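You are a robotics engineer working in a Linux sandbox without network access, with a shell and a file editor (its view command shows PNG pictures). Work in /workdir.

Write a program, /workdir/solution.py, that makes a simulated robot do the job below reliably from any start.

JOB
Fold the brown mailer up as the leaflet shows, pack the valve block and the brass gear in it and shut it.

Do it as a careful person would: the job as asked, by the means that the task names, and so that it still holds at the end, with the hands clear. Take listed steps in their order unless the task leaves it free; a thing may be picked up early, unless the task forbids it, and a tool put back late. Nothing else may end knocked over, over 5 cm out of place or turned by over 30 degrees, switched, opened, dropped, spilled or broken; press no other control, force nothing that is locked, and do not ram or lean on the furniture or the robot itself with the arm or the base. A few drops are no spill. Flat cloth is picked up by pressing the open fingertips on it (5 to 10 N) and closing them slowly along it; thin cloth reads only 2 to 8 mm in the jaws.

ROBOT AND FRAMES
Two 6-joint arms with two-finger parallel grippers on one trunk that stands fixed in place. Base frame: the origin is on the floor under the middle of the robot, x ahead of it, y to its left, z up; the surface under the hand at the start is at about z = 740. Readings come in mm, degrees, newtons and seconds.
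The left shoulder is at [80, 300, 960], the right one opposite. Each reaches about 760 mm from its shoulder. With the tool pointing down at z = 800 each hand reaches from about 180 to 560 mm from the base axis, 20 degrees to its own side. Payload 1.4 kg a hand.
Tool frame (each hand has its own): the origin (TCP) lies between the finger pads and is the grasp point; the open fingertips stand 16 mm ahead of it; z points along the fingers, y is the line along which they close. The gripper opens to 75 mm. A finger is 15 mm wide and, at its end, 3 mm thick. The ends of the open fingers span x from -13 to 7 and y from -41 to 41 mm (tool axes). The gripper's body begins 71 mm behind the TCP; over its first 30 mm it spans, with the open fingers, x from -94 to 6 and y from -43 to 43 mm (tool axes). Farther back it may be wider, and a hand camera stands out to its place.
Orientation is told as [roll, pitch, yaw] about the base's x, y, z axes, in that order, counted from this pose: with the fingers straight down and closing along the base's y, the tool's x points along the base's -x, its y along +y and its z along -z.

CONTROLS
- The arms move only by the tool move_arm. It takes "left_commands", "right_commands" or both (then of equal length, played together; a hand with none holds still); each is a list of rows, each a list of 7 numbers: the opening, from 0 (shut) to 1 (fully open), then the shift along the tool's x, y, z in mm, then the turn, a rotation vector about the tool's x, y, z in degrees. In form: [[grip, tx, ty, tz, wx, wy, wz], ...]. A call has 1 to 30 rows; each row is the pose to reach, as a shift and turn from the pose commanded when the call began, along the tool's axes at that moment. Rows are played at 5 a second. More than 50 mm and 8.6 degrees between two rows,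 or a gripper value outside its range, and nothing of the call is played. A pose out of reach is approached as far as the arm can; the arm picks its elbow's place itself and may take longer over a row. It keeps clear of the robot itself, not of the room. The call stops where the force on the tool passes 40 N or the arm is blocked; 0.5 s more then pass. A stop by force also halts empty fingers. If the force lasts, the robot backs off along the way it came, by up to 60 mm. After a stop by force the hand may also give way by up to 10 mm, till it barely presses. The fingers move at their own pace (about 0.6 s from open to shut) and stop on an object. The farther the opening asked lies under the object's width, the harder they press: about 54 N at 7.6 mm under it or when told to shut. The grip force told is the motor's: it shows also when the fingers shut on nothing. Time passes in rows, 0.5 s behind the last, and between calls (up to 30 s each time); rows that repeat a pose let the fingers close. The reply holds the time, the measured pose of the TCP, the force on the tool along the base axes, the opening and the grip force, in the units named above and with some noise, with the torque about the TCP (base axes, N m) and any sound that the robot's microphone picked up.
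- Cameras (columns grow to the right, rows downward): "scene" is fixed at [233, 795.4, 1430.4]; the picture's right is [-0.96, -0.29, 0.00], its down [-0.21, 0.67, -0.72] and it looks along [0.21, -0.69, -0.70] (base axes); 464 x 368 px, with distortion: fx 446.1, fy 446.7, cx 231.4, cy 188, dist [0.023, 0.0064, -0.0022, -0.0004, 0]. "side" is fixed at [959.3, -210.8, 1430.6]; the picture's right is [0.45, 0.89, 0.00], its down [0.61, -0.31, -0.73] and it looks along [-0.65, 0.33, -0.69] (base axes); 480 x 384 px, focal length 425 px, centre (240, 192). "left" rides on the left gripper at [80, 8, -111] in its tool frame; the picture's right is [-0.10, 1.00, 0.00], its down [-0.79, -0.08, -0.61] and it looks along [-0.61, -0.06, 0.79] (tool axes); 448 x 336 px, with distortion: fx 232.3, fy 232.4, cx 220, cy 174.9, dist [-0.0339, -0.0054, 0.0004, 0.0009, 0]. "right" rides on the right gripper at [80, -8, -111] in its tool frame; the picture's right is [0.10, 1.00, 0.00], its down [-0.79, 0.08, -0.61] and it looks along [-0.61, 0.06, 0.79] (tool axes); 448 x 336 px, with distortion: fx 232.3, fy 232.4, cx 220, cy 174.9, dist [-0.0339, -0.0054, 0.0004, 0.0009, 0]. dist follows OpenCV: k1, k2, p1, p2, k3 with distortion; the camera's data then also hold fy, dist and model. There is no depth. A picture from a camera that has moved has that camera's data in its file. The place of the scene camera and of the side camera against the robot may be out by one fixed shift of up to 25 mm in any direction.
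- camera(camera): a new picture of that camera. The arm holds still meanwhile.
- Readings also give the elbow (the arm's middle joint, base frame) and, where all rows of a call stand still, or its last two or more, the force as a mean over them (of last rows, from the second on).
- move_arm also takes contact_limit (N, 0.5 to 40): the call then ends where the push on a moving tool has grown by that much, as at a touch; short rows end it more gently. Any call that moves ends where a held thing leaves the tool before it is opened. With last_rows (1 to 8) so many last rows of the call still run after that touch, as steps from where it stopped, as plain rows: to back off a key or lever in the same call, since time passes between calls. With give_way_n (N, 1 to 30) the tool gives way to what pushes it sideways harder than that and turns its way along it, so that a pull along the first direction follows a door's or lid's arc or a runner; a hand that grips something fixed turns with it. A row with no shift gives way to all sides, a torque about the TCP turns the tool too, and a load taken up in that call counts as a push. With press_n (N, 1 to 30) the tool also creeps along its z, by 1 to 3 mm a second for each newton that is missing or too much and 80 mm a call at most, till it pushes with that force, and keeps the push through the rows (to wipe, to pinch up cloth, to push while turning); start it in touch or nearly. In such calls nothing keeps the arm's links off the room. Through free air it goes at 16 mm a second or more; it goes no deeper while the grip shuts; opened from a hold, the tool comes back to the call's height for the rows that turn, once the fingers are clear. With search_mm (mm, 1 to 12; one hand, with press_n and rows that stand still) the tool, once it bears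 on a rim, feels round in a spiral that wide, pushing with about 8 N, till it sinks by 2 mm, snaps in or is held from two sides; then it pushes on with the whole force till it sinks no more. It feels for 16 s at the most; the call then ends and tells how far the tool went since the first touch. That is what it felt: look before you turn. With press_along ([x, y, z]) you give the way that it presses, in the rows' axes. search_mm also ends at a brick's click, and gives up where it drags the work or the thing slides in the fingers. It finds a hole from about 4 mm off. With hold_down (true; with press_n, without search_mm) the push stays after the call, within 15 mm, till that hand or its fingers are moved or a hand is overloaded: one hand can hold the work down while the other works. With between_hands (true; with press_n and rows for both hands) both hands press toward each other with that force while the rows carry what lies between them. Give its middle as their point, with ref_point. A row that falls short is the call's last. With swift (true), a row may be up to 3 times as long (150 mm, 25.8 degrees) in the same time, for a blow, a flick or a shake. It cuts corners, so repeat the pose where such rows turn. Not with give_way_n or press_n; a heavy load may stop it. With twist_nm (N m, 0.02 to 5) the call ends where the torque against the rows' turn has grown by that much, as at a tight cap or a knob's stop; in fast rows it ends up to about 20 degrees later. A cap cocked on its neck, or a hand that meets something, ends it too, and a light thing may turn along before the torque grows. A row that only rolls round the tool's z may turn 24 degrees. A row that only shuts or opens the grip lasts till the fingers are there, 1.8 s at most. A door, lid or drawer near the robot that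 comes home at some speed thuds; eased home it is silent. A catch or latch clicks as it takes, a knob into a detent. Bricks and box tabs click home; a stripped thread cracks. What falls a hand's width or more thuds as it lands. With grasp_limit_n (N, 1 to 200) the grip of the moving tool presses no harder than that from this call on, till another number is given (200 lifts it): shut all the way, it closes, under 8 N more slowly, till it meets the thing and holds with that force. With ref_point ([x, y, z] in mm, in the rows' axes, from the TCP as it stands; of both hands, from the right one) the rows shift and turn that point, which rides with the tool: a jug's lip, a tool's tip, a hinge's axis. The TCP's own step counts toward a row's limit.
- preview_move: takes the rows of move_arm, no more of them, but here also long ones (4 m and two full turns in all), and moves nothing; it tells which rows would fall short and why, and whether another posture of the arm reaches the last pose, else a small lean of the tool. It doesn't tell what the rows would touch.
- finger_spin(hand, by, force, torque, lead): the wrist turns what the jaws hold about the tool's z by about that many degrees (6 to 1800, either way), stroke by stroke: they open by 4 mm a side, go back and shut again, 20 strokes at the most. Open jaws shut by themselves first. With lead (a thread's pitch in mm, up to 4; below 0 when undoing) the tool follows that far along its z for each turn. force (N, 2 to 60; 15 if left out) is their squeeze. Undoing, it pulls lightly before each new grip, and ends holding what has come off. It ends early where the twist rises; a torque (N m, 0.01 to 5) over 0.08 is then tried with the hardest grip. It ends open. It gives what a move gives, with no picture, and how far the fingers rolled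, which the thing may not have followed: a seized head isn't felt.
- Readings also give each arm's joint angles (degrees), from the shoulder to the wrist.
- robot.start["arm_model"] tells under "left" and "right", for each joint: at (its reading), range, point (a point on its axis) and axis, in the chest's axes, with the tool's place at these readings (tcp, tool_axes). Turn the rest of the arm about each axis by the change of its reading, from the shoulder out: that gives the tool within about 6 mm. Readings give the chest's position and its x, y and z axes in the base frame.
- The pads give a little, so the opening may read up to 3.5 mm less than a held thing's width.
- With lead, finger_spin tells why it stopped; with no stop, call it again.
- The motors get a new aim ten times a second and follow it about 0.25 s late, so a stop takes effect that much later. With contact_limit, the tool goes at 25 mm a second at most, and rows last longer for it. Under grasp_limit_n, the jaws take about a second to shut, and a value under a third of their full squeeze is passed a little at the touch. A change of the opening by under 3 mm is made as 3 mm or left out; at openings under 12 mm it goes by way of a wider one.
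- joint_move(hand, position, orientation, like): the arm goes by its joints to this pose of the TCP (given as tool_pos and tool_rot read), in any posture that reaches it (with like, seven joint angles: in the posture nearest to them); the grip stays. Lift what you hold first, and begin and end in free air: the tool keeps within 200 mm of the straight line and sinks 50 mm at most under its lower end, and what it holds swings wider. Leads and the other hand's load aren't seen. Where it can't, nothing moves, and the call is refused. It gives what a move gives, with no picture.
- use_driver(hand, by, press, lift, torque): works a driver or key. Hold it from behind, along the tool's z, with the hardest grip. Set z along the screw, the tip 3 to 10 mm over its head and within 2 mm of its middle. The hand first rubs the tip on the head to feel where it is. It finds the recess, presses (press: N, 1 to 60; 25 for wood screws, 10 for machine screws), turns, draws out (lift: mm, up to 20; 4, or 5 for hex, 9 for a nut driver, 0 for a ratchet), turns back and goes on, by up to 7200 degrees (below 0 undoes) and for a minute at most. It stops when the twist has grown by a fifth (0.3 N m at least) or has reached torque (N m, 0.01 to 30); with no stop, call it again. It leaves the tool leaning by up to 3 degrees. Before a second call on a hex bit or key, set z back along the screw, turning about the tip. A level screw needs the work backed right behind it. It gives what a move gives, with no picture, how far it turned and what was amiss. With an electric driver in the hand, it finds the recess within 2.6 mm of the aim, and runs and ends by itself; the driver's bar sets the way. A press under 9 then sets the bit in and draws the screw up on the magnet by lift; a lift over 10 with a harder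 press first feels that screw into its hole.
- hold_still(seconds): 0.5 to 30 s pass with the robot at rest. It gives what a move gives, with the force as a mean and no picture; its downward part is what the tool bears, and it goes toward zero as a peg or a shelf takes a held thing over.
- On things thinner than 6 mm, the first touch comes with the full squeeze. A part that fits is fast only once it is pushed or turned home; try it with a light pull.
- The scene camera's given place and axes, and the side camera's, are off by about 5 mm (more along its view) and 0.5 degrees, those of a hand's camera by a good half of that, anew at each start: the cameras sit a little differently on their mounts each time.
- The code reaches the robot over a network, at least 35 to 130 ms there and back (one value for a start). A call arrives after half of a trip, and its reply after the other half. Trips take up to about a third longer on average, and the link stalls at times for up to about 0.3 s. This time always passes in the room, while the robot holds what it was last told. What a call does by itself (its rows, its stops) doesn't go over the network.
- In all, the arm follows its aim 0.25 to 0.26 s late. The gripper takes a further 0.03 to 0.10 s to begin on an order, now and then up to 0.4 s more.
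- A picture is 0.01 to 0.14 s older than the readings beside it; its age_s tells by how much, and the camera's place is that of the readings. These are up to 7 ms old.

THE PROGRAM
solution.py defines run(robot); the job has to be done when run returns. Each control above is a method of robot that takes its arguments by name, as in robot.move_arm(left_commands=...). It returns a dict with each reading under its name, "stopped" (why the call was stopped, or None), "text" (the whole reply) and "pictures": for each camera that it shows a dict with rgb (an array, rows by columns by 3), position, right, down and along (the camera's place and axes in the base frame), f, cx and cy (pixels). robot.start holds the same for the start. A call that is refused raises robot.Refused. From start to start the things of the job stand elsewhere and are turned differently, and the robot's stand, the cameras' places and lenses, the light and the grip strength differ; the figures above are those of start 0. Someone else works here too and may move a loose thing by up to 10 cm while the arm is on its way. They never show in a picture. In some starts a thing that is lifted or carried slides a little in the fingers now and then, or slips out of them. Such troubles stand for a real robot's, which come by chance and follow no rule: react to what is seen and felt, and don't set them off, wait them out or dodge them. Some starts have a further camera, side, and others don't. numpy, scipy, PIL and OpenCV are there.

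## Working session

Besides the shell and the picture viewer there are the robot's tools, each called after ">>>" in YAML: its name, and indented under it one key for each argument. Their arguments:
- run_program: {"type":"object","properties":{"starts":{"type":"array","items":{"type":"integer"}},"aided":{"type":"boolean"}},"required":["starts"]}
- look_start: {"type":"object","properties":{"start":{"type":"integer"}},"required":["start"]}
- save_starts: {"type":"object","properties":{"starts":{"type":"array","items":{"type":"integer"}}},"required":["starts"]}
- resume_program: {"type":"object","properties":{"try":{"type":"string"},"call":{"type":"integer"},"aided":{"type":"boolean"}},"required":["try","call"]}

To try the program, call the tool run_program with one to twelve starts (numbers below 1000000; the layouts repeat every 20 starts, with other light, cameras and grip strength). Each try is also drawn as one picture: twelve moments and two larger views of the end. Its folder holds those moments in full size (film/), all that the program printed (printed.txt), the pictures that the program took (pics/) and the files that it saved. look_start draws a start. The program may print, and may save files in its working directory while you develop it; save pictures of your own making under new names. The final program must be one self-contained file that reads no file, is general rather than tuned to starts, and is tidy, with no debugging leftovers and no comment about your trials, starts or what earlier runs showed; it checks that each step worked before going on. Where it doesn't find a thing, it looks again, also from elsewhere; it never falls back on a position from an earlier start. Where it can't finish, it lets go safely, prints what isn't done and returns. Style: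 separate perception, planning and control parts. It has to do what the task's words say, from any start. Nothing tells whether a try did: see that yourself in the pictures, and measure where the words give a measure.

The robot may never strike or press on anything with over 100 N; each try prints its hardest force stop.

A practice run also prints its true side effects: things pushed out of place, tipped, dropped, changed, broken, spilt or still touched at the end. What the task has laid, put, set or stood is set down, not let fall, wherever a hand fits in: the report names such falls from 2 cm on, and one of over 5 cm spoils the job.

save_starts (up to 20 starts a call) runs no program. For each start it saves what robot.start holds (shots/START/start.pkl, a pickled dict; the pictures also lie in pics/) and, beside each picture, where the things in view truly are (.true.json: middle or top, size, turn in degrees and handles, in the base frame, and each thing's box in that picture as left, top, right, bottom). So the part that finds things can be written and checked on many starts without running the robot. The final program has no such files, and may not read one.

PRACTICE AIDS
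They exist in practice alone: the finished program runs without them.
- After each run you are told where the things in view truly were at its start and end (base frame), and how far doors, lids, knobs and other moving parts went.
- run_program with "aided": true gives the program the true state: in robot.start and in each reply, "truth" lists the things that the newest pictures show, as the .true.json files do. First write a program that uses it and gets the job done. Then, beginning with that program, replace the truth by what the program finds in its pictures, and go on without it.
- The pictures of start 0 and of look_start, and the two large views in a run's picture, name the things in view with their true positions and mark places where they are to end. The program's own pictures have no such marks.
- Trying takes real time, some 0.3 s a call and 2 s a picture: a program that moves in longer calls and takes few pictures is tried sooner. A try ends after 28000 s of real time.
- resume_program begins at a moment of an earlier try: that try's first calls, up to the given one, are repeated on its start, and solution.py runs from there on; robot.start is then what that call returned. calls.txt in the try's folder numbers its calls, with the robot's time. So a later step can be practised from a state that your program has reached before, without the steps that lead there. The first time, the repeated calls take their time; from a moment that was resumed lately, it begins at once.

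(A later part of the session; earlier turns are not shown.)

>>> run_program:
  starts: [4,16,13,3,10,11,15,17]
  aided: true

```text
start 4: the program ran to its end; ended at 479 s after 235 calls; force stops 0; side effects: none; picture: runs/095_start4/film.png
truly, at the start (base frame, mm): brown mailer middle [257.0, 134.0, 741.0], turned -85.0 degrees; valve block middle [409.0, 345.0, 748.0], turned -142.0 degrees; brown mailer inside top [261.0, 134.0, 743.0], turned -85.0 degrees; brass gear middle [310.0, -195.0, 748.0], turned 54.0 degrees; brown mailer right outer wall middle [268.0, 4.0, 741.0], turned to -0.0 degrees (shut 90.0, open 0.0); brown mailer right wall top middle [271.0, -30.0, 741.0], turned to 0.0 degrees (shut 90.0, open 0.0); brown mailer right inner wall middle [274.0, -64.0, 741.0], turned to 0.0 degrees (shut 90.0, open 0.0); brown mailer right back ear middle [354.0, 22.0, 741.0], turned to 0.0 degrees (shut 90.0, open 0.0); brown mailer right front ear middle [181.0, 7.0, 741.0], turned to -0.0 degrees (shut 90.0, open 0.0); brown mailer left inner wall middle [240.0, 332.0, 741.0], turned to 0.0 degrees (shut 90.0, open 0.0); brown mailer left wall top middle [243.0, 298.0, 741.0], turned to 0.0 degrees (shut 90.0, open 0.0); brown mailer left outer wall middle [246.0, 263.0, 741.0], turned to -0.0 degrees (shut 90.0, open 0.0); brown mailer left back ear middle [333.0, 261.0, 741.0], turned to 0.0 degrees (shut 90.0, open 0.0); brown mailer back wall middle [345.0, 141.0, 741.0], turned to -0.0 degrees (shut 90.0, open 0.0); brown mailer front wall middle [170.0, 126.0, 741.0], turned to 0.0 degrees (shut 90.0, open 0.0); brown mailer right lid wing middle [441.0, 39.0, 741.0], turned to 0.0 degrees (shut 90.0, open 0.0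)
truly, at the end (base frame, mm): brown mailer middle [316.0, 15.0, 741.0], turned -92.0 degrees; valve block middle [425.0, 429.0, 748.0], turned -144.0 degrees; brown mailer inside top [320.0, 15.0, 743.0], turned -92.0 degrees; brass gear middle [423.0, -394.0, 748.0], turned -6.0 degrees; brown mailer left inner wall middle [322.0, 214.0, 742.0], turned to -0.0 degrees (shut 90.0, open 0.0); brown mailer right inner wall middle [309.0, -184.0, 742.0], turned to -0.0 degrees (shut 90.0, open 0.0); brown mailer left wall top middle [321.0, 180.0, 742.0], turned to 0.0 degrees (shut 90.0, open 0.0); brown mailer right wall top middle [310.0, -149.0, 742.0], turned to -0.0 degrees (shut 90.0, open 0.0); brown mailer left outer wall middle [320.0, 145.0, 742.0], turned to 0.0 degrees (shut 90.0, open 0.0); brown mailer left front ear middle [233.0, 138.0, 742.0], turned to 0.0 degrees (shut 90.0, open 0.0); brown mailer right outer wall middle [311.0, -115.0, 742.0], turned to 0.0 degrees (shut 90.0, open 0.0); brown mailer left back ear middle [406.0, 113.0, 766.0], turned to 76.9 degrees (shut 90.0, open 0.0); brown mailer right back ear middle [398.0, -108.0, 742.0], turned to 0.0 degrees (shut 90.0, open 0.0); brown mailer right front ear middle [225.0, -102.0, 742.0], turned to 0.0 degrees (shut 90.0, open 0.0); brown mailer left lid wing middle [494.0, 120.0, 742.0], turned to 0.0 degrees (shut 90.0, open 0.0); brown mailer right lid wing middle [487.0, -101.0, 742.0], turned to 0.0 degrees (shut 90.0, open 0.0)
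truly, parts that move: brown mailer right outer wall turns from 90 (shut) to 0 (open) degrees: -0 at the start, -0 to -0 on the way, 0 at the end; brown mailer right wall top turns from 90 (shut) to 0 (open) degrees: 0 at the start, 0 to 0 on the way, -0 at the end; brown mailer right inner wall turns from 90 (shut) to 0 (open) degrees: 0 at the start, 0 to 0 on the way, -0 at the end; brown mailer right back ear turns from 90 (shut) to 0 (open) degrees: 0 at the start, 0 to 0 on the way, 0 at the end; brown mailer right front ear turns from 90 (shut) to 0 (open) degrees: -0 at the start, -0 to -0 on the way, 0 at the end; brown mailer left inner wall turns from 90 (shut) to 0 (open) degrees: 0 at the start, 0 to 0 on the way, -0 at the end; brown mailer left wall top turns from 90 (shut) to 0 (open) degrees: 0 at the start, 0 to 0 on the way, 0 at the end; brown mailer left outer wall turns from 90 (shut) to 0 (open) degrees: -0 at the start, -0 to -0 on the way, 0 at the end
setting the valve block aside: the valve block is not in the fingers
STOPPED 2 raising the back wall
315.6 15.2 y-2.0 t0 lbe=77

start 16: the program ran to its end; ended at 1283 s after 612 calls; force stops 1, the hardest at 40 N; side effects: none; picture: runs/095_start16/film.png
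truly, at the start (base frame, mm): brown mailer middle [248.0, -48.0, 741.0], turned -125.0 degrees; valve block middle [316.0, 233.0, 748.0], turned 52.0 degrees; brown mailer inside top [251.0, -50.0, 743.0], turned -125.0 degrees; brass gear middle [354.0, -356.0, 748.0], turned -133.0 degrees; brown mailer left wall top middle [344.0, 86.0, 741.0], turned to 0.0 degrees (shut 90.0, open 0.0); brown mailer left inner wall middle [363.0, 114.0, 741.0], turned to 0.0 degrees (shut 90.0, open 0.0); brown mailer left outer wall middle [323.0, 58.0, 741.0], turned to -0.0 degrees (shut 90.0, open 0.0); brown mailer left front ear middle [247.0, 100.0, 741.0], turned to -0.0 degrees (shut 90.0, open 0.0); brown mailer left back ear middle [388.0, -1.0, 741.0], turned to 0.0 degrees (shut 90.0, open 0.0); brown mailer front wall middle [176.0, 3.0, 741.0], turned to 0.0 degrees (shut 90.0, open 0.0); brown mailer back wall middle [320.0, -99.0, 741.0], turned to -0.0 degrees (shut 90.0, open 0.0); brown mailer left lid wing middle [454.0, -60.0, 741.0], turned to 0.0 degrees (shut 90.0, open 0.0); brown mailer lid middle [390.0, -149.0, 741.0], turned to -0.0 degrees (shut 90.0, open 0.0); brown mailer right front ear middle [108.0, -95.0, 741.0], turned to -0.0 degrees (shut 90.0, open 0.0); brown mailer right outer wall middle [172.0, -154.0, 741.0], turned to -0.0 degrees (shut 90.0, open 0.0); brown mailer right lid wing middle [326.0, -239.0, 741.0], turned to 0.0 degrees (shut 90.0, open 0.0)
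truly, at the end (base frame, mm): brown mailer middle [367.0, -2.0, 741.0], turned -86.0 degrees; valve block middle [363.0, 31.0, 751.0], turned 4.0 degrees; brown mailer inside top [371.0, -2.0, 743.0], turned -86.0 degrees; brass gear middle [366.0, -35.0, 751.0], turned -158.0 degrees; brown mailer left wall top middle [360.0, 93.0, 805.0], turned to 89.2 degrees (shut 90.0, open 0.0); brown mailer right wall top middle [374.0, -97.0, 805.0], turned to 80.9 degrees (shut 90.0, open 0.0); brown mailer left outer wall middle [360.0, 96.0, 773.0], turned to 89.6 degrees (shut 90.0, open 0.0); brown mailer left front ear middle [329.0, 91.0, 772.0], turned to 89.5 degrees (shut 90.0, open 0.0); brown mailer right outer wall middle [374.0, -100.0, 773.0], turned to 89.6 degrees (shut 90.0, open 0.0); brown mailer left inner wall middle [361.0, 89.0, 774.0], turned to 90.1 degrees (shut 90.0, open 0.0); brown mailer left lid wing middle [362.0, 85.0, 779.0], turned to 89.1 degrees (shut 90.0, open 0.0); brown mailer right inner wall middle [374.0, -93.0, 775.0], turned to 98.4 degrees (shut 90.0, open 0.0); brown mailer right lid wing middle [374.0, -89.0, 779.0], turned to 89.5 degrees (shut 90.0, open 0.0); brown mailer left back ear middle [391.0, 95.0, 771.0], turned to 89.5 degrees (shut 90.0, open 0.0); brown mailer right back ear middle [405.0, -95.0, 771.0], turned to 89.5 degrees (shut 90.0, open 0.0); brown mailer lid middle [367.0, -2.0, 802.0], turned to 91.2 degrees (shut 90.0, open 0.0)
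truly, parts that move: brown mailer left wall top turns from 90 (shut) to 0 (open) degrees: 0 at the start, 0 to 96.9 on the way, 89.2 at the end; brown mailer left inner wall turns from 90 (shut) to 0 (open) degrees: 0 at the start, 0 to 107.2 on the way, 90.1 at the end; brown mailer left outer wall turns from 90 (shut) to 0 (open) degrees: -0 at the start, -0 to 90.4 on the way, 89.6 at the end; brown mailer left front ear turns from 90 (shut) to 0 (open) degrees: -0 at the start, -70.4 to 172 on the way, 89.5 at the end; brown mailer left back ear turns from 90 (shut) to 0 (open) degrees: 0 at the start, 0 to 159 on the way, 89.5 at the end; brown mailer front wall turns from 90 (shut) to 0 (open) degrees: 0 at the start, 0 to 158.9 on the way, 89.2 at the end; brown mailer back wall turns from 90 (shut) to 0 (open) degrees: -0 at the start, -0 to 91.8 on the way, 91.2 at the end; brown mailer left lid wing turns from 90 (shut) to 0 (open) degrees: 0 at the start, 0 to 172 on the way, 89.1 at the end
setting the brass gear aside: the brass gear has been moved
raising the back wall: stopped in row 3 (right hand): the force on the tool passed its limit at 40 N (the readings are from after the stop); the commanded pose is now the measured one
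367.2 -2.0 y4.1 t0 L=91 T=88? rr=81 ri=98

start 13: the program ran to its end; ended at 1248 s after 585 calls; force stops 0; side effects: none; picture: runs/095_start13/film.png
truly, at the start (base frame, mm): brown mailer middle [271.0, 70.0, 741.0], turned -63.0 degrees; valve block middle [439.0, 318.0, 748.0], turned 10.0 degrees; brown mailer inside top [274.0, 72.0, 743.0], turned -63.0 degrees; brass gear middle [524.0, -304.0, 748.0], turned -5.0 degrees; brown mailer left inner wall middle [181.0, 248.0, 741.0], turned to 0.0 degrees (shut 90.0, open 0.0); brown mailer left wall top middle [197.0, 217.0, 741.0], turned to 0.0 degrees (shut 90.0, open 0.0); brown mailer left back ear middle [294.0, 216.0, 741.0], turned to 0.0 degrees (shut 90.0, open 0.0); brown mailer left lid wing middle [377.0, 247.0, 741.0], turned to 0.0 degrees (shut 90.0, open 0.0); brown mailer left outer wall middle [212.0, 186.0, 741.0], turned to -0.0 degrees (shut 90.0, open 0.0); brown mailer right inner wall middle [360.0, -108.0, 741.0], turned to 0.0 degrees (shut 90.0, open 0.0); brown mailer left front ear middle [139.0, 138.0, 741.0], turned to -0.0 degrees (shut 90.0, open 0.0)
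truly, at the end (base frame, mm): brown mailer middle [370.0, -12.0, 741.0], turned -91.0 degrees; valve block middle [371.0, 24.0, 751.0], turned -2.0 degrees; brown mailer inside top [374.0, -12.0, 743.0], turned -91.0 degrees; brown mailer right wall top middle [368.0, -107.0, 805.0], turned to 80.1 degrees (shut 90.0, open 0.0); brown mailer right front ear middle [336.0, -106.0, 772.0], turned to 89.5 degrees (shut 90.0, open 0.0); brown mailer right outer wall middle [368.0, -110.0, 773.0], turned to 89.6 degrees (shut 90.0, open 0.0); brown mailer left wall top middle [372.0, 83.0, 805.0], turned to 89.0 degrees (shut 90.0, open 0.0); brown mailer right inner wall middle [368.0, -103.0, 775.0], turned to 99.2 degrees (shut 90.0, open 0.0); brown mailer right lid wing middle [369.0, -99.0, 779.0], turned to 89.1 degrees (shut 90.0, open 0.0); brown mailer right back ear middle [399.0, -107.0, 771.0], turned to 89.5 degrees (shut 90.0, open 0.0); brown mailer left outer wall middle [372.0, 87.0, 773.0], turned to 89.6 degrees (shut 90.0, open 0.0); brown mailer left inner wall middle [372.0, 80.0, 774.0], turned to 90.4 degrees (shut 90.0, open 0.0); brown mailer left lid wing middle [373.0, 75.0, 779.0], turned to 90.6 degrees (shut 90.0, open 0.0); brown mailer left back ear middle [403.0, 83.0, 771.0], turned to 89.5 degrees (shut 90.0, open 0.0); brown mailer lid middle [370.0, -12.0, 802.0], turned to 91.1 degrees (shut 90.0, open 0.0); brown mailer front wall middle [313.0, -11.0, 773.0], turned to 89.2 degrees (shut 90.0, open 0.0)
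truly, parts that move: brown mailer left inner wall turns from 90 (shut) to 0 (open) degrees: 0 at the start, 0 to 106.8 on the way, 90.4 at the end; brown mailer left wall top turns from 90 (shut) to 0 (open) degrees: 0 at the start, 0 to 92.7 on the way, 89 at the end; brown mailer left back ear turns from 90 (shut) to 0 (open) degrees: 0 at the start, 0 to 164.5 on the way, 89.5 at the end; brown mailer left lid wing turns from 90 (shut) to 0 (open) degrees: 0 at the start, 0 to 166.2 on the way, 90.6 at the end; brown mailer left outer wall turns from 90 (shut) to 0 (open) degrees: -0 at the start, -5.5 to 90.4 on the way, 89.6 at the end; brown mailer right inner wall turns from 90 (shut) to 0 (open) degrees: 0 at the start, 0 to 106.3 on the way, 99.2 at the end; brown mailer left front ear turns from 90 (shut) to 0 (open) degrees: -0 at the start, -72.7 to 172 on the way, 89.5 at the end; brown mailer lid turns from 90 (shut) to 0 (open) degrees: -0 at the start, -1.8 to 91.2 on the way, 91.1 at the end
setting the brass gear aside: the brass gear has been moved
369.8 -11.8 y-1.1 t0 L=91 T=88? rr=80 ri=99

start 3: the program ran to its end; ended at 1292 s after 622 calls; force stops 0; side effects: none; picture: runs/095_start3/film.png
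truly, at the start (base frame, mm): brown mailer middle [256.0, 134.0, 741.0], turned -90.0 degrees; valve block middle [368.0, 377.0, 748.0], turned -47.0 degrees; brown mailer inside top [260.0, 134.0, 743.0], turned -90.0 degrees; brass gear middle [369.0, -213.0, 748.0], turned -121.0 degrees; brown mailer right wall top middle [257.0, -30.0, 741.0], turned to 0.0 degrees (shut 90.0, open 0.0); brown mailer right inner wall middle [257.0, -65.0, 741.0], turned to 0.0 degrees (shut 90.0, open 0.0); brown mailer right outer wall middle [257.0, 4.0, 741.0], turned to -0.0 degrees (shut 90.0, open 0.0); brown mailer right back ear middle [344.0, 15.0, 741.0], turned to 0.0 degrees (shut 90.0, open 0.0); brown mailer right front ear middle [170.0, 14.0, 741.0], turned to -0.0 degrees (shut 90.0, open 0.0); brown mailer right lid wing middle [432.0, 25.0, 741.0], turned to 0.0 degrees (shut 90.0, open 0.0); brown mailer left back ear middle [343.0, 255.0, 741.0], turned to 0.0 degrees (shut 90.0, open 0.0); brown mailer left outer wall middle [256.0, 264.0, 741.0], turned to -0.0 degrees (shut 90.0, open 0.0); brown mailer back wall middle [345.0, 135.0, 741.0], turned to -0.0 degrees (shut 90.0, open 0.0); brown mailer left wall top middle [256.0, 299.0, 741.0], turned to 0.0 degrees (shut 90.0, open 0.0); brown mailer front wall middle [169.0, 134.0, 741.0], turned to 0.0 degrees (shut 90.0, open 0.0); brown mailer left inner wall middle [256.0, 334.0, 741.0], turned to 0.0 degrees (shut 90.0, open 0.0)
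truly, at the end (base frame, mm): brown mailer middle [372.0, -6.0, 741.0], turned -85.0 degrees; valve block middle [372.0, 29.0, 751.0], turned 4.0 degrees; brown mailer inside top [376.0, -5.0, 743.0], turned -85.0 degrees; brass gear middle [373.0, -37.0, 751.0], turned -176.0 degrees; brown mailer right wall top middle [380.0, -101.0, 805.0], turned to 81.2 degrees (shut 90.0, open 0.0); brown mailer left wall top middle [365.0, 89.0, 805.0], turned to 88.6 degrees (shut 90.0, open 0.0); brown mailer right outer wall middle [380.0, -104.0, 773.0], turned to 89.6 degrees (shut 90.0, open 0.0); brown mailer right inner wall middle [380.0, -97.0, 775.0], turned to 98.1 degrees (shut 90.0, open 0.0); brown mailer right lid wing middle [380.0, -93.0, 779.0], turned to 89.5 degrees (shut 90.0, open 0.0); brown mailer left outer wall middle [365.0, 93.0, 773.0], turned to 89.6 degrees (shut 90.0, open 0.0); brown mailer left inner wall middle [365.0, 85.0, 774.0], turned to 90.8 degrees (shut 90.0, open 0.0); brown mailer left lid wing middle [366.0, 81.0, 779.0], turned to 89.1 degrees (shut 90.0, open 0.0); brown mailer right back ear middle [411.0, -98.0, 771.0], turned to 89.5 degrees (shut 90.0, open 0.0); brown mailer left back ear middle [396.0, 92.0, 771.0], turned to 89.5 degrees (shut 90.0, open 0.0); brown mailer lid middle [373.0, -6.0, 802.0], turned to 91.1 degrees (shut 90.0, open 0.0); brown mailer front wall middle [316.0, -10.0, 773.0], turned to 89.2 degrees (shut 90.0, open 0.0)
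truly, parts that move: brown mailer right wall top turns from 90 (shut) to 0 (open) degrees: 0 at the start, 0 to 96.3 on the way, 81.2 at the end; brown mailer right inner wall turns from 90 (shut) to 0 (open) degrees: 0 at the start, 0 to 107.4 on the way, 98.1 at the end; brown mailer right outer wall turns from 90 (shut) to 0 (open) degrees: -0 at the start, -0 to 90.4 on the way, 89.6 at the end; brown mailer right back ear turns from 90 (shut) to 0 (open) degrees: 0 at the start, -0.9 to 170.2 on the way, 89.5 at the end; brown mailer right front ear turns from 90 (shut) to 0 (open) degrees: -0 at the start, -70.3 to 172 on the way, 89.5 at the end; brown mailer right lid wing turns from 90 (shut) to 0 (open) degrees: 0 at the start, -0.7 to 171 on the way, 89.5 at the end; brown mailer left back ear turns from 90 (shut) to 0 (open) degrees: 0 at the start, 0 to 159.5 on the way, 89.5 at the end; brown mailer left outer wall turns from 90 (shut) to 0 (open) degrees: -0 at the start, -0 to 90.4 on the way, 89.6 at the end
raising the front wall: left hand out of reach, approached as far as the arm can: row 2 (row 2: the arm would meet the other arm; short by 8.0 mm and 0.0 degrees)
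raising the front wall: left hand out of reach, approached as far as the arm can: row 2 (row 2: the arm would meet the other arm; short by 5.0 mm and 0.0 degrees)
372.4 -5.8 y4.4 t0 L=91 T=88? rr=81 ri=98

start 10: the program ran to its end; ended at 1212 s after 555 calls; force stops 0; side effects: none; picture: runs/095_start10/film.png
truly, at the start (base frame, mm): brown mailer middle [377.0, -39.0, 741.0], turned -95.0 degrees; valve block middle [492.0, 306.0, 748.0], turned -61.0 degrees; brown mailer inside top [381.0, -40.0, 743.0], turned -95.0 degrees; brass gear middle [624.0, -239.0, 748.0], turned 40.0 degrees; brown mailer left front ear middle [301.0, 88.0, 741.0], turned to -0.0 degrees (shut 90.0, open 0.0); brown mailer left wall top middle [392.0, 125.0, 741.0], turned to 0.0 degrees (shut 90.0, open 0.0); brown mailer left outer wall middle [388.0, 90.0, 741.0], turned to -0.0 degrees (shut 90.0, open 0.0); brown mailer left inner wall middle [395.0, 159.0, 741.0], turned to 0.0 degrees (shut 90.0, open 0.0); brown mailer front wall middle [289.0, -31.0, 741.0], turned to 0.0 degrees (shut 90.0, open 0.0); brown mailer left back ear middle [474.0, 72.0, 741.0], turned to 0.0 degrees (shut 90.0, open 0.0); brown mailer back wall middle [464.0, -47.0, 741.0], turned to -0.0 degrees (shut 90.0, open 0.0); brown mailer left lid wing middle [561.0, 54.0, 741.0], turned to 0.0 degrees (shut 90.0, open 0.0); brown mailer right front ear middle [279.0, -151.0, 741.0], turned to -0.0 degrees (shut 90.0, open 0.0); brown mailer right outer wall middle [365.0, -169.0, 741.0], turned to -0.0 degrees (shut 90.0, open 0.0); brown mailer right inner wall middle [358.0, -238.0, 741.0], turned to 0.0 degrees (shut 90.0, open 0.0); brown mailer lid middle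 [550.0, -55.0, 741.0], turned to -0.0 degrees (shut 90.0, open 0.0)
truly, at the end (base frame, mm): brown mailer middle [362.0, -4.0, 741.0], turned -87.0 degrees; valve block middle [361.0, 31.0, 751.0], turned 2.0 degrees; brown mailer inside top [366.0, -4.0, 743.0], turned -87.0 degrees; brass gear middle [361.0, -33.0, 751.0], turned 13.0 degrees; brown mailer right wall top middle [367.0, -99.0, 805.0], turned to 80.9 degrees (shut 90.0, open 0.0); brown mailer left wall top middle [358.0, 91.0, 805.0], turned to 89.6 degrees (shut 90.0, open 0.0); brown mailer right front ear middle [335.0, -101.0, 772.0], turned to 89.5 degrees (shut 90.0, open 0.0); brown mailer right outer wall middle [367.0, -102.0, 773.0], turned to 89.6 degrees (shut 90.0, open 0.0); brown mailer left outer wall middle [357.0, 94.0, 773.0], turned to 89.6 degrees (shut 90.0, open 0.0); brown mailer left front ear middle [326.0, 89.0, 772.0], turned to 89.5 degrees (shut 90.0, open 0.0); brown mailer right inner wall middle [367.0, -95.0, 775.0], turned to 98.4 degrees (shut 90.0, open 0.0); brown mailer right lid wing middle [368.0, -91.0, 779.0], turned to 89.4 degrees (shut 90.0, open 0.0); brown mailer left inner wall middle [358.0, 87.0, 774.0], turned to 89.8 degrees (shut 90.0, open 0.0); brown mailer left lid wing middle [359.0, 83.0, 779.0], turned to 89.4 degrees (shut 90.0, open 0.0); brown mailer left back ear middle [388.0, 92.0, 771.0], turned to 89.5 degrees (shut 90.0, open 0.0); brown mailer right back ear middle [398.0, -98.0, 771.0], turned to 89.5 degrees (shut 90.0, open 0.0)
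truly, parts that move: brown mailer left front ear turns from 90 (shut) to 0 (open) degrees: -0 at the start, -73 to 172 on the way, 89.5 at the end; brown mailer left wall top turns from 90 (shut) to 0 (open) degrees: 0 at the start, 0 to 97.1 on the way, 89.6 at the end; brown mailer left outer wall turns from 90 (shut) to 0 (open) degrees: -0 at the start, -0 to 90.4 on the way, 89.6 at the end; brown mailer left inner wall turns from 90 (shut) to 0 (open) degrees: 0 at the start, 0 to 106.6 on the way, 89.8 at the end; brown mailer front wall turns from 90 (shut) to 0 (open) degrees: 0 at the start, 0 to 159.9 on the way, 89.2 at the end; brown mailer left back ear turns from 90 (shut) to 0 (open) degrees: 0 at the start, 0 to 157.4 on the way, 89.5 at the end; brown mailer back wall turns from 90 (shut) to 0 (open) degrees: -0 at the start, -0 to 91.3 on the way, 91.2 at the end; brown mailer left lid wing turns from 90 (shut) to 0 (open) degrees: 0 at the start, -0.4 to 170.5 on the way, 89.4 at the end
362.2 -4.0 y3.0 t0 L=91? T=88? rr=81 ri=98

start 11: the program ran to its end; ended at 1225 s after 557 calls; force stops 0; side effects: none; picture: runs/095_start11/film.png
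truly, at the start (base frame, mm): brown mailer middle [317.0, 17.0, 741.0], turned -108.0 degrees; valve block middle [514.0, 364.0, 748.0], turned 73.0 degrees; brown mailer inside top [321.0, 16.0, 743.0], turned -108.0 degrees; brass gear middle [395.0, -353.0, 748.0], turned 103.0 degrees; brown mailer right back ear middle [363.0, -123.0, 741.0], turned to 0.0 degrees (shut 90.0, open 0.0); brown mailer right lid wing middle [450.0, -141.0, 741.0], turned to 0.0 degrees (shut 90.0, open 0.0); brown mailer right wall top middle [267.0, -140.0, 741.0], turned to 0.0 degrees (shut 90.0, open 0.0); brown mailer right outer wall middle [278.0, -107.0, 741.0], turned to -0.0 degrees (shut 90.0, open 0.0); brown mailer right inner wall middle [257.0, -172.0, 741.0], turned to 0.0 degrees (shut 90.0, open 0.0); brown mailer back wall middle [401.0, -10.0, 741.0], turned to -0.0 degrees (shut 90.0, open 0.0); brown mailer lid middle [483.0, -36.0, 741.0], turned to -0.0 degrees (shut 90.0, open 0.0); brown mailer right front ear middle [198.0, -71.0, 741.0], turned to -0.0 degrees (shut 90.0, open 0.0); brown mailer tuck flap middle [562.0, -61.0, 741.0], turned to -0.0 degrees (shut 90.0, open 0.0); brown mailer front wall middle [234.0, 44.0, 741.0], turned to 0.0 degrees (shut 90.0, open 0.0); brown mailer left back ear middle [436.0, 105.0, 741.0], turned to 0.0 degrees (shut 90.0, open 0.0); brown mailer left lid wing middle [517.0, 69.0, 741.0], turned to 0.0 degrees (shut 90.0, open 0.0)
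truly, at the end (base frame, mm): brown mailer middle [366.0, -2.0, 741.0], turned -86.0 degrees; valve block middle [363.0, 34.0, 751.0], turned 3.0 degrees; brown mailer inside top [370.0, -2.0, 743.0], turned -86.0 degrees; brass gear middle [363.0, -35.0, 751.0], turned 77.0 degrees; brown mailer right wall top middle [372.0, -97.0, 805.0], turned to 81.3 degrees (shut 90.0, open 0.0); brown mailer left wall top middle [360.0, 93.0, 805.0], turned to 88.7 degrees (shut 90.0, open 0.0); brown mailer right front ear middle [340.0, -99.0, 772.0], turned to 89.5 degrees (shut 90.0, open 0.0); brown mailer left outer wall middle [359.0, 96.0, 773.0], turned to 89.6 degrees (shut 90.0, open 0.0); brown mailer right outer wall middle [372.0, -100.0, 773.0], turned to 89.6 degrees (shut 90.0, open 0.0); brown mailer left front ear middle [328.0, 91.0, 772.0], turned to 89.5 degrees (shut 90.0, open 0.0); brown mailer right inner wall middle [371.0, -93.0, 775.0], turned to 97.9 degrees (shut 90.0, open 0.0); brown mailer left inner wall middle [360.0, 89.0, 774.0], turned to 90.6 degrees (shut 90.0, open 0.0); brown mailer left lid wing middle [361.0, 84.0, 779.0], turned to 90.8 degrees (shut 90.0, open 0.0); brown mailer right lid wing middle [372.0, -88.0, 779.0], turned to 91.6 degrees (shut 90.0, open 0.0); brown mailer left back ear middle [390.0, 95.0, 771.0], turned to 89.5 degrees (shut 90.0, open 0.0); brown mailer right back ear middle [402.0, -95.0, 771.0], turned to 89.5 degrees (shut 90.0, open 0.0)
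truly, parts that move: brown mailer right back ear turns from 90 (shut) to 0 (open) degrees: 0 at the start, -1 to 169.8 on the way, 89.5 at the end; brown mailer right lid wing turns from 90 (shut) to 0 (open) degrees: 0 at the start, 0 to 171.2 on the way, 91.6 at the end; brown mailer right wall top turns from 90 (shut) to 0 (open) degrees: 0 at the start, 0 to 97.6 on the way, 81.3 at the end; brown mailer right outer wall turns from 90 (shut) to 0 (open) degrees: -0 at the start, -0 to 90.3 on the way, 89.6 at the end; brown mailer right inner wall turns from 90 (shut) to 0 (open) degrees: 0 at the start, 0 to 102.9 on the way, 97.9 at the end; brown mailer back wall turns from 90 (shut) to 0 (open) degrees: -0 at the start, -0 to 91.2 on the way, 91.2 at the end; brown mailer lid turns from 90 (shut) to 0 (open) degrees: -0 at the start, -1.5 to 91.2 on the way, 91.1 at the end; brown mailer right front ear turns from 90 (shut) to 0 (open) degrees: -0 at the start, -68.8 to 172 on the way, 89.5 at the end
365.6 -2.2 y3.7 t0 L=91? T=88? rr=81 ri=98

start 15: the program ran to its end; ended at 1406 s after 714 calls; force stops 0; side effects: none; picture: runs/095_start15/film.png
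truly, at the start (base frame, mm): brown mailer middle [385.0, 164.0, 741.0], turned -119.0 degrees; valve block middle [617.0, 371.0, 748.0], turned -82.0 degrees; brown mailer inside top [389.0, 162.0, 743.0], turned -119.0 degrees; brass gear middle [583.0, -223.0, 748.0], turned -127.0 degrees; brown mailer left front ear middle [367.0, 311.0, 741.0], turned to -0.0 degrees (shut 90.0, open 0.0); brown mailer front wall middle [308.0, 207.0, 741.0], turned to 0.0 degrees (shut 90.0, open 0.0); brown mailer left inner wall middle [481.0, 339.0, 741.0], turned to 0.0 degrees (shut 90.0, open 0.0); brown mailer left wall top middle [465.0, 309.0, 741.0], turned to 0.0 degrees (shut 90.0, open 0.0); brown mailer left outer wall middle [448.0, 278.0, 741.0], turned to -0.0 degrees (shut 90.0, open 0.0)
truly, at the end (base frame, mm): brown mailer middle [373.0, -5.0, 741.0], turned -88.0 degrees; valve block middle [374.0, 28.0, 751.0], turned 1.0 degrees; brown mailer inside top [377.0, -5.0, 743.0], turned -88.0 degrees; brass gear middle [374.0, -39.0, 751.0], turned -154.0 degrees; brown mailer right wall top middle [376.0, -100.0, 805.0], turned to 81.0 degrees (shut 90.0, open 0.0); brown mailer left wall top middle [370.0, 90.0, 805.0], turned to 89.4 degrees (shut 90.0, open 0.0); brown mailer right front ear middle [344.0, -101.0, 772.0], turned to 89.5 degrees (shut 90.0, open 0.0); brown mailer right outer wall middle [376.0, -104.0, 773.0], turned to 89.6 degrees (shut 90.0, open 0.0); brown mailer right inner wall middle [376.0, -97.0, 775.0], turned to 98.2 degrees (shut 90.0, open 0.0); brown mailer left front ear middle [338.0, 89.0, 772.0], turned to 89.5 degrees (shut 90.0, open 0.0); brown mailer right lid wing middle [377.0, -92.0, 779.0], turned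 to 89.7 degrees (shut 90.0, open 0.0); brown mailer left outer wall middle [370.0, 93.0, 773.0], turned to 89.6 degrees (shut 90.0, open 0.0); brown mailer left inner wall middle [370.0, 86.0, 774.0], turned to 90.0 degrees (shut 90.0, open 0.0); brown mailer left lid wing middle [371.0, 82.0, 779.0], turned to 89.1 degrees (shut 90.0, open 0.0); brown mailer right back ear middle [407.0, -99.0, 771.0], turned to 89.5 degrees (shut 90.0, open 0.0); brown mailer left back ear middle [401.0, 91.0, 771.0], turned to 89.5 degrees (shut 90.0, open 0.0)
truly, parts that move: brown mailer left front ear turns from 90 (shut) to 0 (open) degrees: -0 at the start, -69.6 to 172 on the way, 89.5 at the end; brown mailer front wall turns from 90 (shut) to 0 (open) degrees: 0 at the start, 0 to 158.7 on the way, 89.2 at the end; brown mailer left inner wall turns from 90 (shut) to 0 (open) degrees: 0 at the start, 0 to 106.8 on the way, 90 at the end; brown mailer left wall top turns from 90 (shut) to 0 (open) degrees: 0 at the start, 0 to 98.1 on the way, 89.4 at the end; brown mailer left outer wall turns from 90 (shut) to 0 (open) degrees: -0 at the start, -0 to 90.4 on the way, 89.6 at the end; brown mailer right front ear turns from 90 (shut) to 0 (open) degrees: -0 at the start, -69.6 to 172 on the way, 89.5 at the end; brown mailer left back ear turns from 90 (shut) to 0 (open) degrees: 0 at the start, 0 to 161.1 on the way, 89.5 at the end; brown mailer back wall turns from 90 (shut) to 0 (open) degrees: -0 at the start, -0 to 91.2 on the way, 91.2 at the end
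raising the front wall: left hand out of reach, approached as far as the arm can: row 16 (row 16: the arm would meet the other arm; short by 4.0 mm and 1.0 degrees)
raising the front wall: left hand out of reach, approached as far as the arm can: row 16 (row 16: the arm would meet the other arm; short by 3.0 mm and 1.0 degrees)
raising the front wall: left hand out of reach, approached as far as the arm can: row 17 (row 17: the arm would meet the other arm; short by 5.0 mm and 1.0 degrees)
raising the front wall: left hand out of reach, approached as far as the arm can: row 16 (row 16: the arm would meet the other arm; short by 4.0 mm and 1.0 degrees)
packing the valve block: stopped in row 5 (left hand): the held thing left the tool; the commanded pose is now the measured one
373.2 -5.0 y1.8 t0 L=91? T=88? rr=81 ri=98

start 17: the program ran to its end; ended at 1154 s after 539 calls; force stops 0; side effects: none; picture: runs/095_start17/film.png
truly, at the start (base frame, mm): brown mailer middle [379.0, 4.0, 741.0], turned -98.0 degrees; valve block middle [484.0, 325.0, 748.0], turned -75.0 degrees; brown mailer inside top [383.0, 3.0, 743.0], turned -98.0 degrees; brass gear middle [558.0, -288.0, 748.0], turned 89.0 degrees; brown mailer right inner wall middle [351.0, -194.0, 741.0], turned to 0.0 degrees (shut 90.0, open 0.0); brown mailer left inner wall middle [406.0, 201.0, 741.0], turned to 0.0 degrees (shut 90.0, open 0.0); brown mailer right wall top middle [356.0, -160.0, 741.0], turned to 0.0 degrees (shut 90.0, open 0.0); brown mailer left wall top middle [402.0, 167.0, 741.0], turned to 0.0 degrees (shut 90.0, open 0.0); brown mailer right outer wall middle [360.0, -125.0, 741.0], turned to -0.0 degrees (shut 90.0, open 0.0); brown mailer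 right front ear middle [276.0, -103.0, 741.0], turned to -0.0 degrees (shut 90.0, open 0.0); brown mailer left front ear middle [310.0, 135.0, 741.0], turned to -0.0 degrees (shut 90.0, open 0.0)
truly, at the end (base frame, mm): brown mailer middle [374.0, 10.0, 741.0], turned -88.0 degrees; valve block middle [377.0, 47.0, 751.0], turned 2.0 degrees; brown mailer left wall top middle [371.0, 105.0, 805.0], turned to 88.8 degrees (shut 90.0, open 0.0); brown mailer right wall top middle [377.0, -85.0, 805.0], turned to 81.1 degrees (shut 90.0, open 0.0); brown mailer left front ear middle [339.0, 104.0, 772.0], turned to 89.5 degrees (shut 90.0, open 0.0); brown mailer left outer wall middle [371.0, 108.0, 773.0], turned to 89.6 degrees (shut 90.0, open 0.0); brown mailer left inner wall middle [371.0, 101.0, 774.0], turned to 90.5 degrees (shut 90.0, open 0.0); brown mailer left lid wing middle [372.0, 96.0, 779.0], turned to 91.8 degrees (shut 90.0, open 0.0); brown mailer right front ear middle [345.0, -86.0, 772.0], turned to 89.5 degrees (shut 90.0, open 0.0); brown mailer left back ear middle [402.0, 106.0, 771.0], turned to 89.5 degrees (shut 90.0, open 0.0); brown mailer right outer wall middle [377.0, -89.0, 773.0], turned to 89.6 degrees (shut 90.0, open 0.0); brown mailer right inner wall middle [377.0, -82.0, 775.0], turned to 98.1 degrees (shut 90.0, open 0.0); brown mailer lid middle [374.0, 10.0, 802.0], turned to 91.1 degrees (shut 90.0, open 0.0); brown mailer front wall middle [317.0, 8.0, 773.0], turned to 89.2 degrees (shut 90.0, open 0.0); brown mailer tuck flap middle [320.0, 8.0, 772.0], turned to 88.5 degrees (shut 90.0, open 0.0); brown mailer back wall middle [430.0, 12.0, 773.0], turned to 91.2 degrees (shut 90.0, open 0.0)
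truly, parts that move: brown mailer right inner wall turns from 90 (shut) to 0 (open) degrees: 0 at the start, 0 to 107.5 on the way, 98.1 at the end; brown mailer left inner wall turns from 90 (shut) to 0 (open) degrees: 0 at the start, 0 to 107.3 on the way, 90.5 at the end; brown mailer right wall top turns from 90 (shut) to 0 (open) degrees: 0 at the start, 0 to 98 on the way, 81.1 at the end; brown mailer left wall top turns from 90 (shut) to 0 (open) degrees: 0 at the start, 0 to 94.3 on the way, 88.8 at the end; brown mailer right outer wall turns from 90 (shut) to 0 (open) degrees: -0 at the start, -0.1 to 90.3 on the way, 89.6 at the end; brown mailer right front ear turns from 90 (shut) to 0 (open) degrees: -0 at the start, -73.4 to 172 on the way, 89.5 at the end; brown mailer left front ear turns from 90 (shut) to 0 (open) degrees: -0 at the start, -73.4 to 172 on the way, 89.5 at the end; brown mailer left outer wall turns from 90 (shut) to 0 (open) degrees: -0 at the start, -5 to 90.4 on the way, 89.6 at the end
setting the brass gear aside: stopped in row 6 (right hand): the held thing left the tool; the commanded pose is now the measured one
setting the brass gear aside: the brass gear has been moved
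374.0 9.8 y1.8 t0 L=91 T=88 rr=81 ri=98
```

```bash
cd /workdir && for r in 095_start13 091_start13 091_start0; do echo "-- $r"; grep "seat_side\|hold_side" runs/$r/trace.txt | sed 's/ | [lr] at[^>]*//' | cut -c1-150; grep click runs/$r/log.txt | cut -c1-20; done
```

```text
-- 095_start13
370 seat_side:1550 l at=0,94,9 err=1.4,1.9,-1.0 ff=0,0,0 P=2,-2,-3 F=7 w=8>> lr=73 li=107
371 seat_side:1555 l at=-30,94,73 err=-3.4,0.9,-4.1 ff=0,0,0 P=-3,2,3 F=5 w=20>> x=376 lr=76 li=103 rfe=88
372 seat_side:1556 l at=-30,94,73 err=0.4,0.9,-2.0 ff=0,0,0 P=-2,2,-2 F=3 w=9
373 seat_side:1558 l at=-30,94,68 err=-0.9,2.0,-1.7 ff=0,0,-8 P=4,-2,-20 F=19 w=9>> 
374 seat_side:1558 l at=-30,94,68 err=-0.5,2.4,-4.5 ff=0,0,-14 P=4,-1,-23 F=23 w=9>> 
375 seat_side:1558 l at=-30,94,68 err=-0.9,3.2,-6.6 ff=0,0,-18 P=4,-1,-25 F=24 w=9>> 
376 seat_side:1558 l at=-30,94,68 err=-1.4,4.2,-8.6 ff=0,0,-22 P=2,-0,-28 F=25 w=9>> lr=80
377 seat_side:1561 l at=-30,94,68 err=-0.6,-0.4,-4.5 ff=0,0,0 P=-2,3,2 F=4 w=20>> li=99
378 seat_side:1562 l at=-30,94,74 err=0.0,-0.3,-3.0 ff=0,0,0 P=0,-1,3 F=3 w=24
392 hold_side:1568 l at=-30,95,74 err=-4.2,3.5,-3.4 ff=0,0,0 P=1,0,-4 F=2 w=24
393 hold_side:1569 l at=-30,95,68 err=-5.1,2.8,-7.9 ff=0,0,-14 P=1,-1,-13 F=18 w=9 >> x=384 yaw=1 lr=90 li=90
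413 seat_side:1550 r at=0,-95,9 err=3.8,-3.8,3.0 ff=0,0,0 P=4,3,-9 F=12 w=8>> y=-5 rr=74 ri=106
414 seat_side:1555 r at=-30,-95,73 err=-2.2,0.4,0.7 ff=0,0,0 P=-2,-1,3 F=3 w=20>> yaw=-0 rr=77 ri=102
415 seat_side:1556 r at=-30,-95,73 err=-0.3,-2.2,1.2 ff=0,0,0 P=-3,-3,-0 F=3 w=9>> rr=80
416 seat_side:1558 r at=-30,-95,68 err=-0.5,-3.1,-2.3 ff=0,0,-8 P=-1,0,-9 F=7 w=9>> 
417 seat_side:1561 r at=-30,-95,68 err=1.4,-1.6,-0.2 ff=0,0,0 P=-0,0,3 F=3 w=20>> ri=99
418 seat_side:1562 r at=-30,-95,74 err=1.5,-2.0,-0.1 ff=0,0,0 P=-0,-2,5 F=3 w=24>> 
  #376 EXTRA act:199
  #416 EXTRA act:199
-- 091_start13
379 seat_side:1544 l at=0,94,9 err=2.6,0.0,0.9 ff=0,0,0 P=4,-3,-9 F=10 w=8>> y=-3 lr=73 li=108
380 seat_side:1547 l at=-30,94,73 err=-3.8,2.4,-4.1 ff=0,0,0 P=-2,3,2 F=3 w=20>> lr=77 li=103
381 seat_side:1548 l at=-30,94,73 err=-0.9,0.3,-2.4 ff=0,0,0 P=1,0,-1 F=1 w=9
382 seat_side:1550 l at=-30,94,68 err=-1.0,1.2,-2.0 ff=0,0,-8 P=7,-2,-23 F=23 w=9>> 
383 seat_side:1550 l at=-30,94,68 err=-0.7,1.5,-4.8 ff=0,0,-14 P=4,-1,-24 F=22 w=9>> lr=79
384 seat_side:1550 l at=-30,94,68 err=-1.6,2.3,-6.5 ff=0,0,-18 P=3,-1,-28 F=23 w=9>> 
385 seat_side:1550 l at=-30,94,68 err=-1.7,3.2,-8.9 ff=0,0,-22 P=4,-0,-30 F=25 w=9>> 
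386 seat_side:1553 l at=-30,94,68 err=-3.0,1.6,-9.4 ff=0,0,-20 P=1,2,-22 F=20 w=20>> lr=86 li=94
387 seat_side:1554 l at=-30,94,74 err=-1.5,0.5,-2.3 ff=0,0,0 P=0,1,4 F=3 w=23
417 hold_side:1559 l at=-30,95,68 err=-1.7,3.7,-8.3 ff=0,0,-14 P=3,-2,-18 F=21 w=9 >> lr=91 li=89
437 seat_side:1544 r at=-0,-94,9 err=3.6,-1.2,0.9 ff=0,0,0 P=1,3,-6 F=7 w=8>> ro=90 rr=73 ri=107
438 seat_side:1547 r at=-30,-94,73 err=-4.4,-1.1,-3.1 ff=0,0,0 P=-2,-2,2 F=4 w=20>> rr=77 ri=102
439 seat_side:1548 r at=-30,-94,73 err=-1.7,-0.9,-1.9 ff=0,0,0 P=-3,-2,-2 F=4 w=9>> 
440 seat_side:1550 r at=-30,-94,68 err=-1.4,-2.4,-1.3 ff=0,0,-8 P=6,0,-24 F=25 w=9>> rr=80
441 seat_side:1550 r at=-30,-94,68 err=-0.7,-3.0,-5.4 ff=0,0,-14 P=5,0,-25 F=26 w=9>> 
442 seat_side:1550 r at=-30,-94,68 err=-1.5,-3.8,-6.9 ff=0,0,-18 P=5,-1,-26 F=24 w=9>> 
443 seat_side:1550 r at=-30,-94,68 err=-2.0,-4.6,-9.0 ff=0,0,-22 P=4,-2,-28 F=26 w=9>> 
444 seat_side:1553 r at=-30,-94,68 err=-2.0,-0.8,-9.3 ff=0,0,-20 P=0,-2,-17 F=17 w=20>> rr=90 ri=89
445 seat_side:1554 r at=-30,-94,74 err=-0.7,0.1,-1.2 ff=0,0,0 P=-1,-1,4 F=3 w=23>> 
  #384 EXTRA act:198
  #440 EXTRA act:198
-- 091_start0
347 seat_side:1544 l at=0,94,9 err=3.1,-2.4,2.6 ff=0,0,0 P=2,-1,-6 F=9 w=9>> B=89 lr=73 li=107
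348 seat_side:1547 l at=-30,94,73 err=-4.0,0.9,-2.8 ff=0,0,0 P=-3,2,2 F=4 w=20>> x=382 lr=77 li=103
349 seat_side:1548 l at=-30,94,73 err=-0.9,-1.7,-0.6 ff=0,0,0 P=-3,1,2 F=2 w=9>> 
350 seat_side:1550 l at=-30,94,68 err=-0.3,-0.7,0.4 ff=0,0,-8 P=6,-1,-19 F=22 w=9>> lr=80
351 seat_side:1550 l at=-30,94,68 err=-0.9,0.1,-2.5 ff=0,0,-14 P=9,-0,-26 F=30 w=9>> 
352 seat_side:1550 l at=-30,94,68 err=-2.3,1.5,-4.2 ff=0,0,-18 P=5,2,-27 F=29 w=9>> 
353 seat_side:1550 l at=-30,94,68 err=-2.6,2.1,-6.1 ff=0,0,-22 P=8,2,-32 F=35 w=9>> 
354 seat_side:1553 l at=-30,94,68 err=-5.8,4.0,-9.6 ff=0,0,-20 P=3,2,-22 F=25 w=20>> lr=91 li=88
355 seat_side:1554 l at=-30,94,74 err=0.5,0.3,-0.9 ff=0,0,0 P=-2,1,6 F=3 w=24>> 
370 hold_side:1559 l at=-30,94,68 err=-6.0,3.9,-8.2 ff=0,0,-14 P=3,-2,-12 F=17 w=9 >> x=384 y=1
390 seat_side:1544 r at=-0,-94,9 err=1.9,2.0,1.3 ff=0,0,0 P=4,3,-10 F=10 w=8>> x=386 rr=73 ri=107
391 seat_side:1547 r at=-30,-94,73 err=-5.4,-0.8,-3.7 ff=0,0,0 P=-3,-2,2 F=4 w=20>> rr=77 ri=102
392 seat_side:1548 r at=-30,-94,73 err=-1.9,0.4,-1.8 ff=0,0,0 P=-1,-1,1 F=1 w=9
393 seat_side:1550 r at=-30,-94,68 err=-2.5,0.5,-1.0 ff=0,0,-8 P=11,3,-27 F=28 w=9>> rr=80
394 seat_side:1550 r at=-30,-94,68 err=-2.8,0.7,-4.0 ff=0,0,-14 P=10,1,-31 F=28 w=9>> y=3
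395 seat_side:1550 r at=-30,-94,68 err=-4.2,-0.6,-6.7 ff=0,0,-18 P=8,-0,-32 F=28 w=9>> 
396 seat_side:1550 r at=-30,-94,68 err=-4.9,-1.0,-8.3 ff=0,0,-22 P=7,-1,-31 F=27 w=9>> ri=99
397 seat_side:1553 r at=-30,-94,68 err=-5.9,-0.0,-9.2 ff=0,0,-20 P=4,0,-23 F=23 w=20>> rr=90 ri=89
398 seat_side:1554 r at=-30,-94,74 err=-0.5,-0.3,-2.4 ff=0,0,0 P=-2,-3,3 F=3 w=23>> 
  #350 EXTRA act:198
  #393 EXTRA act:198
```

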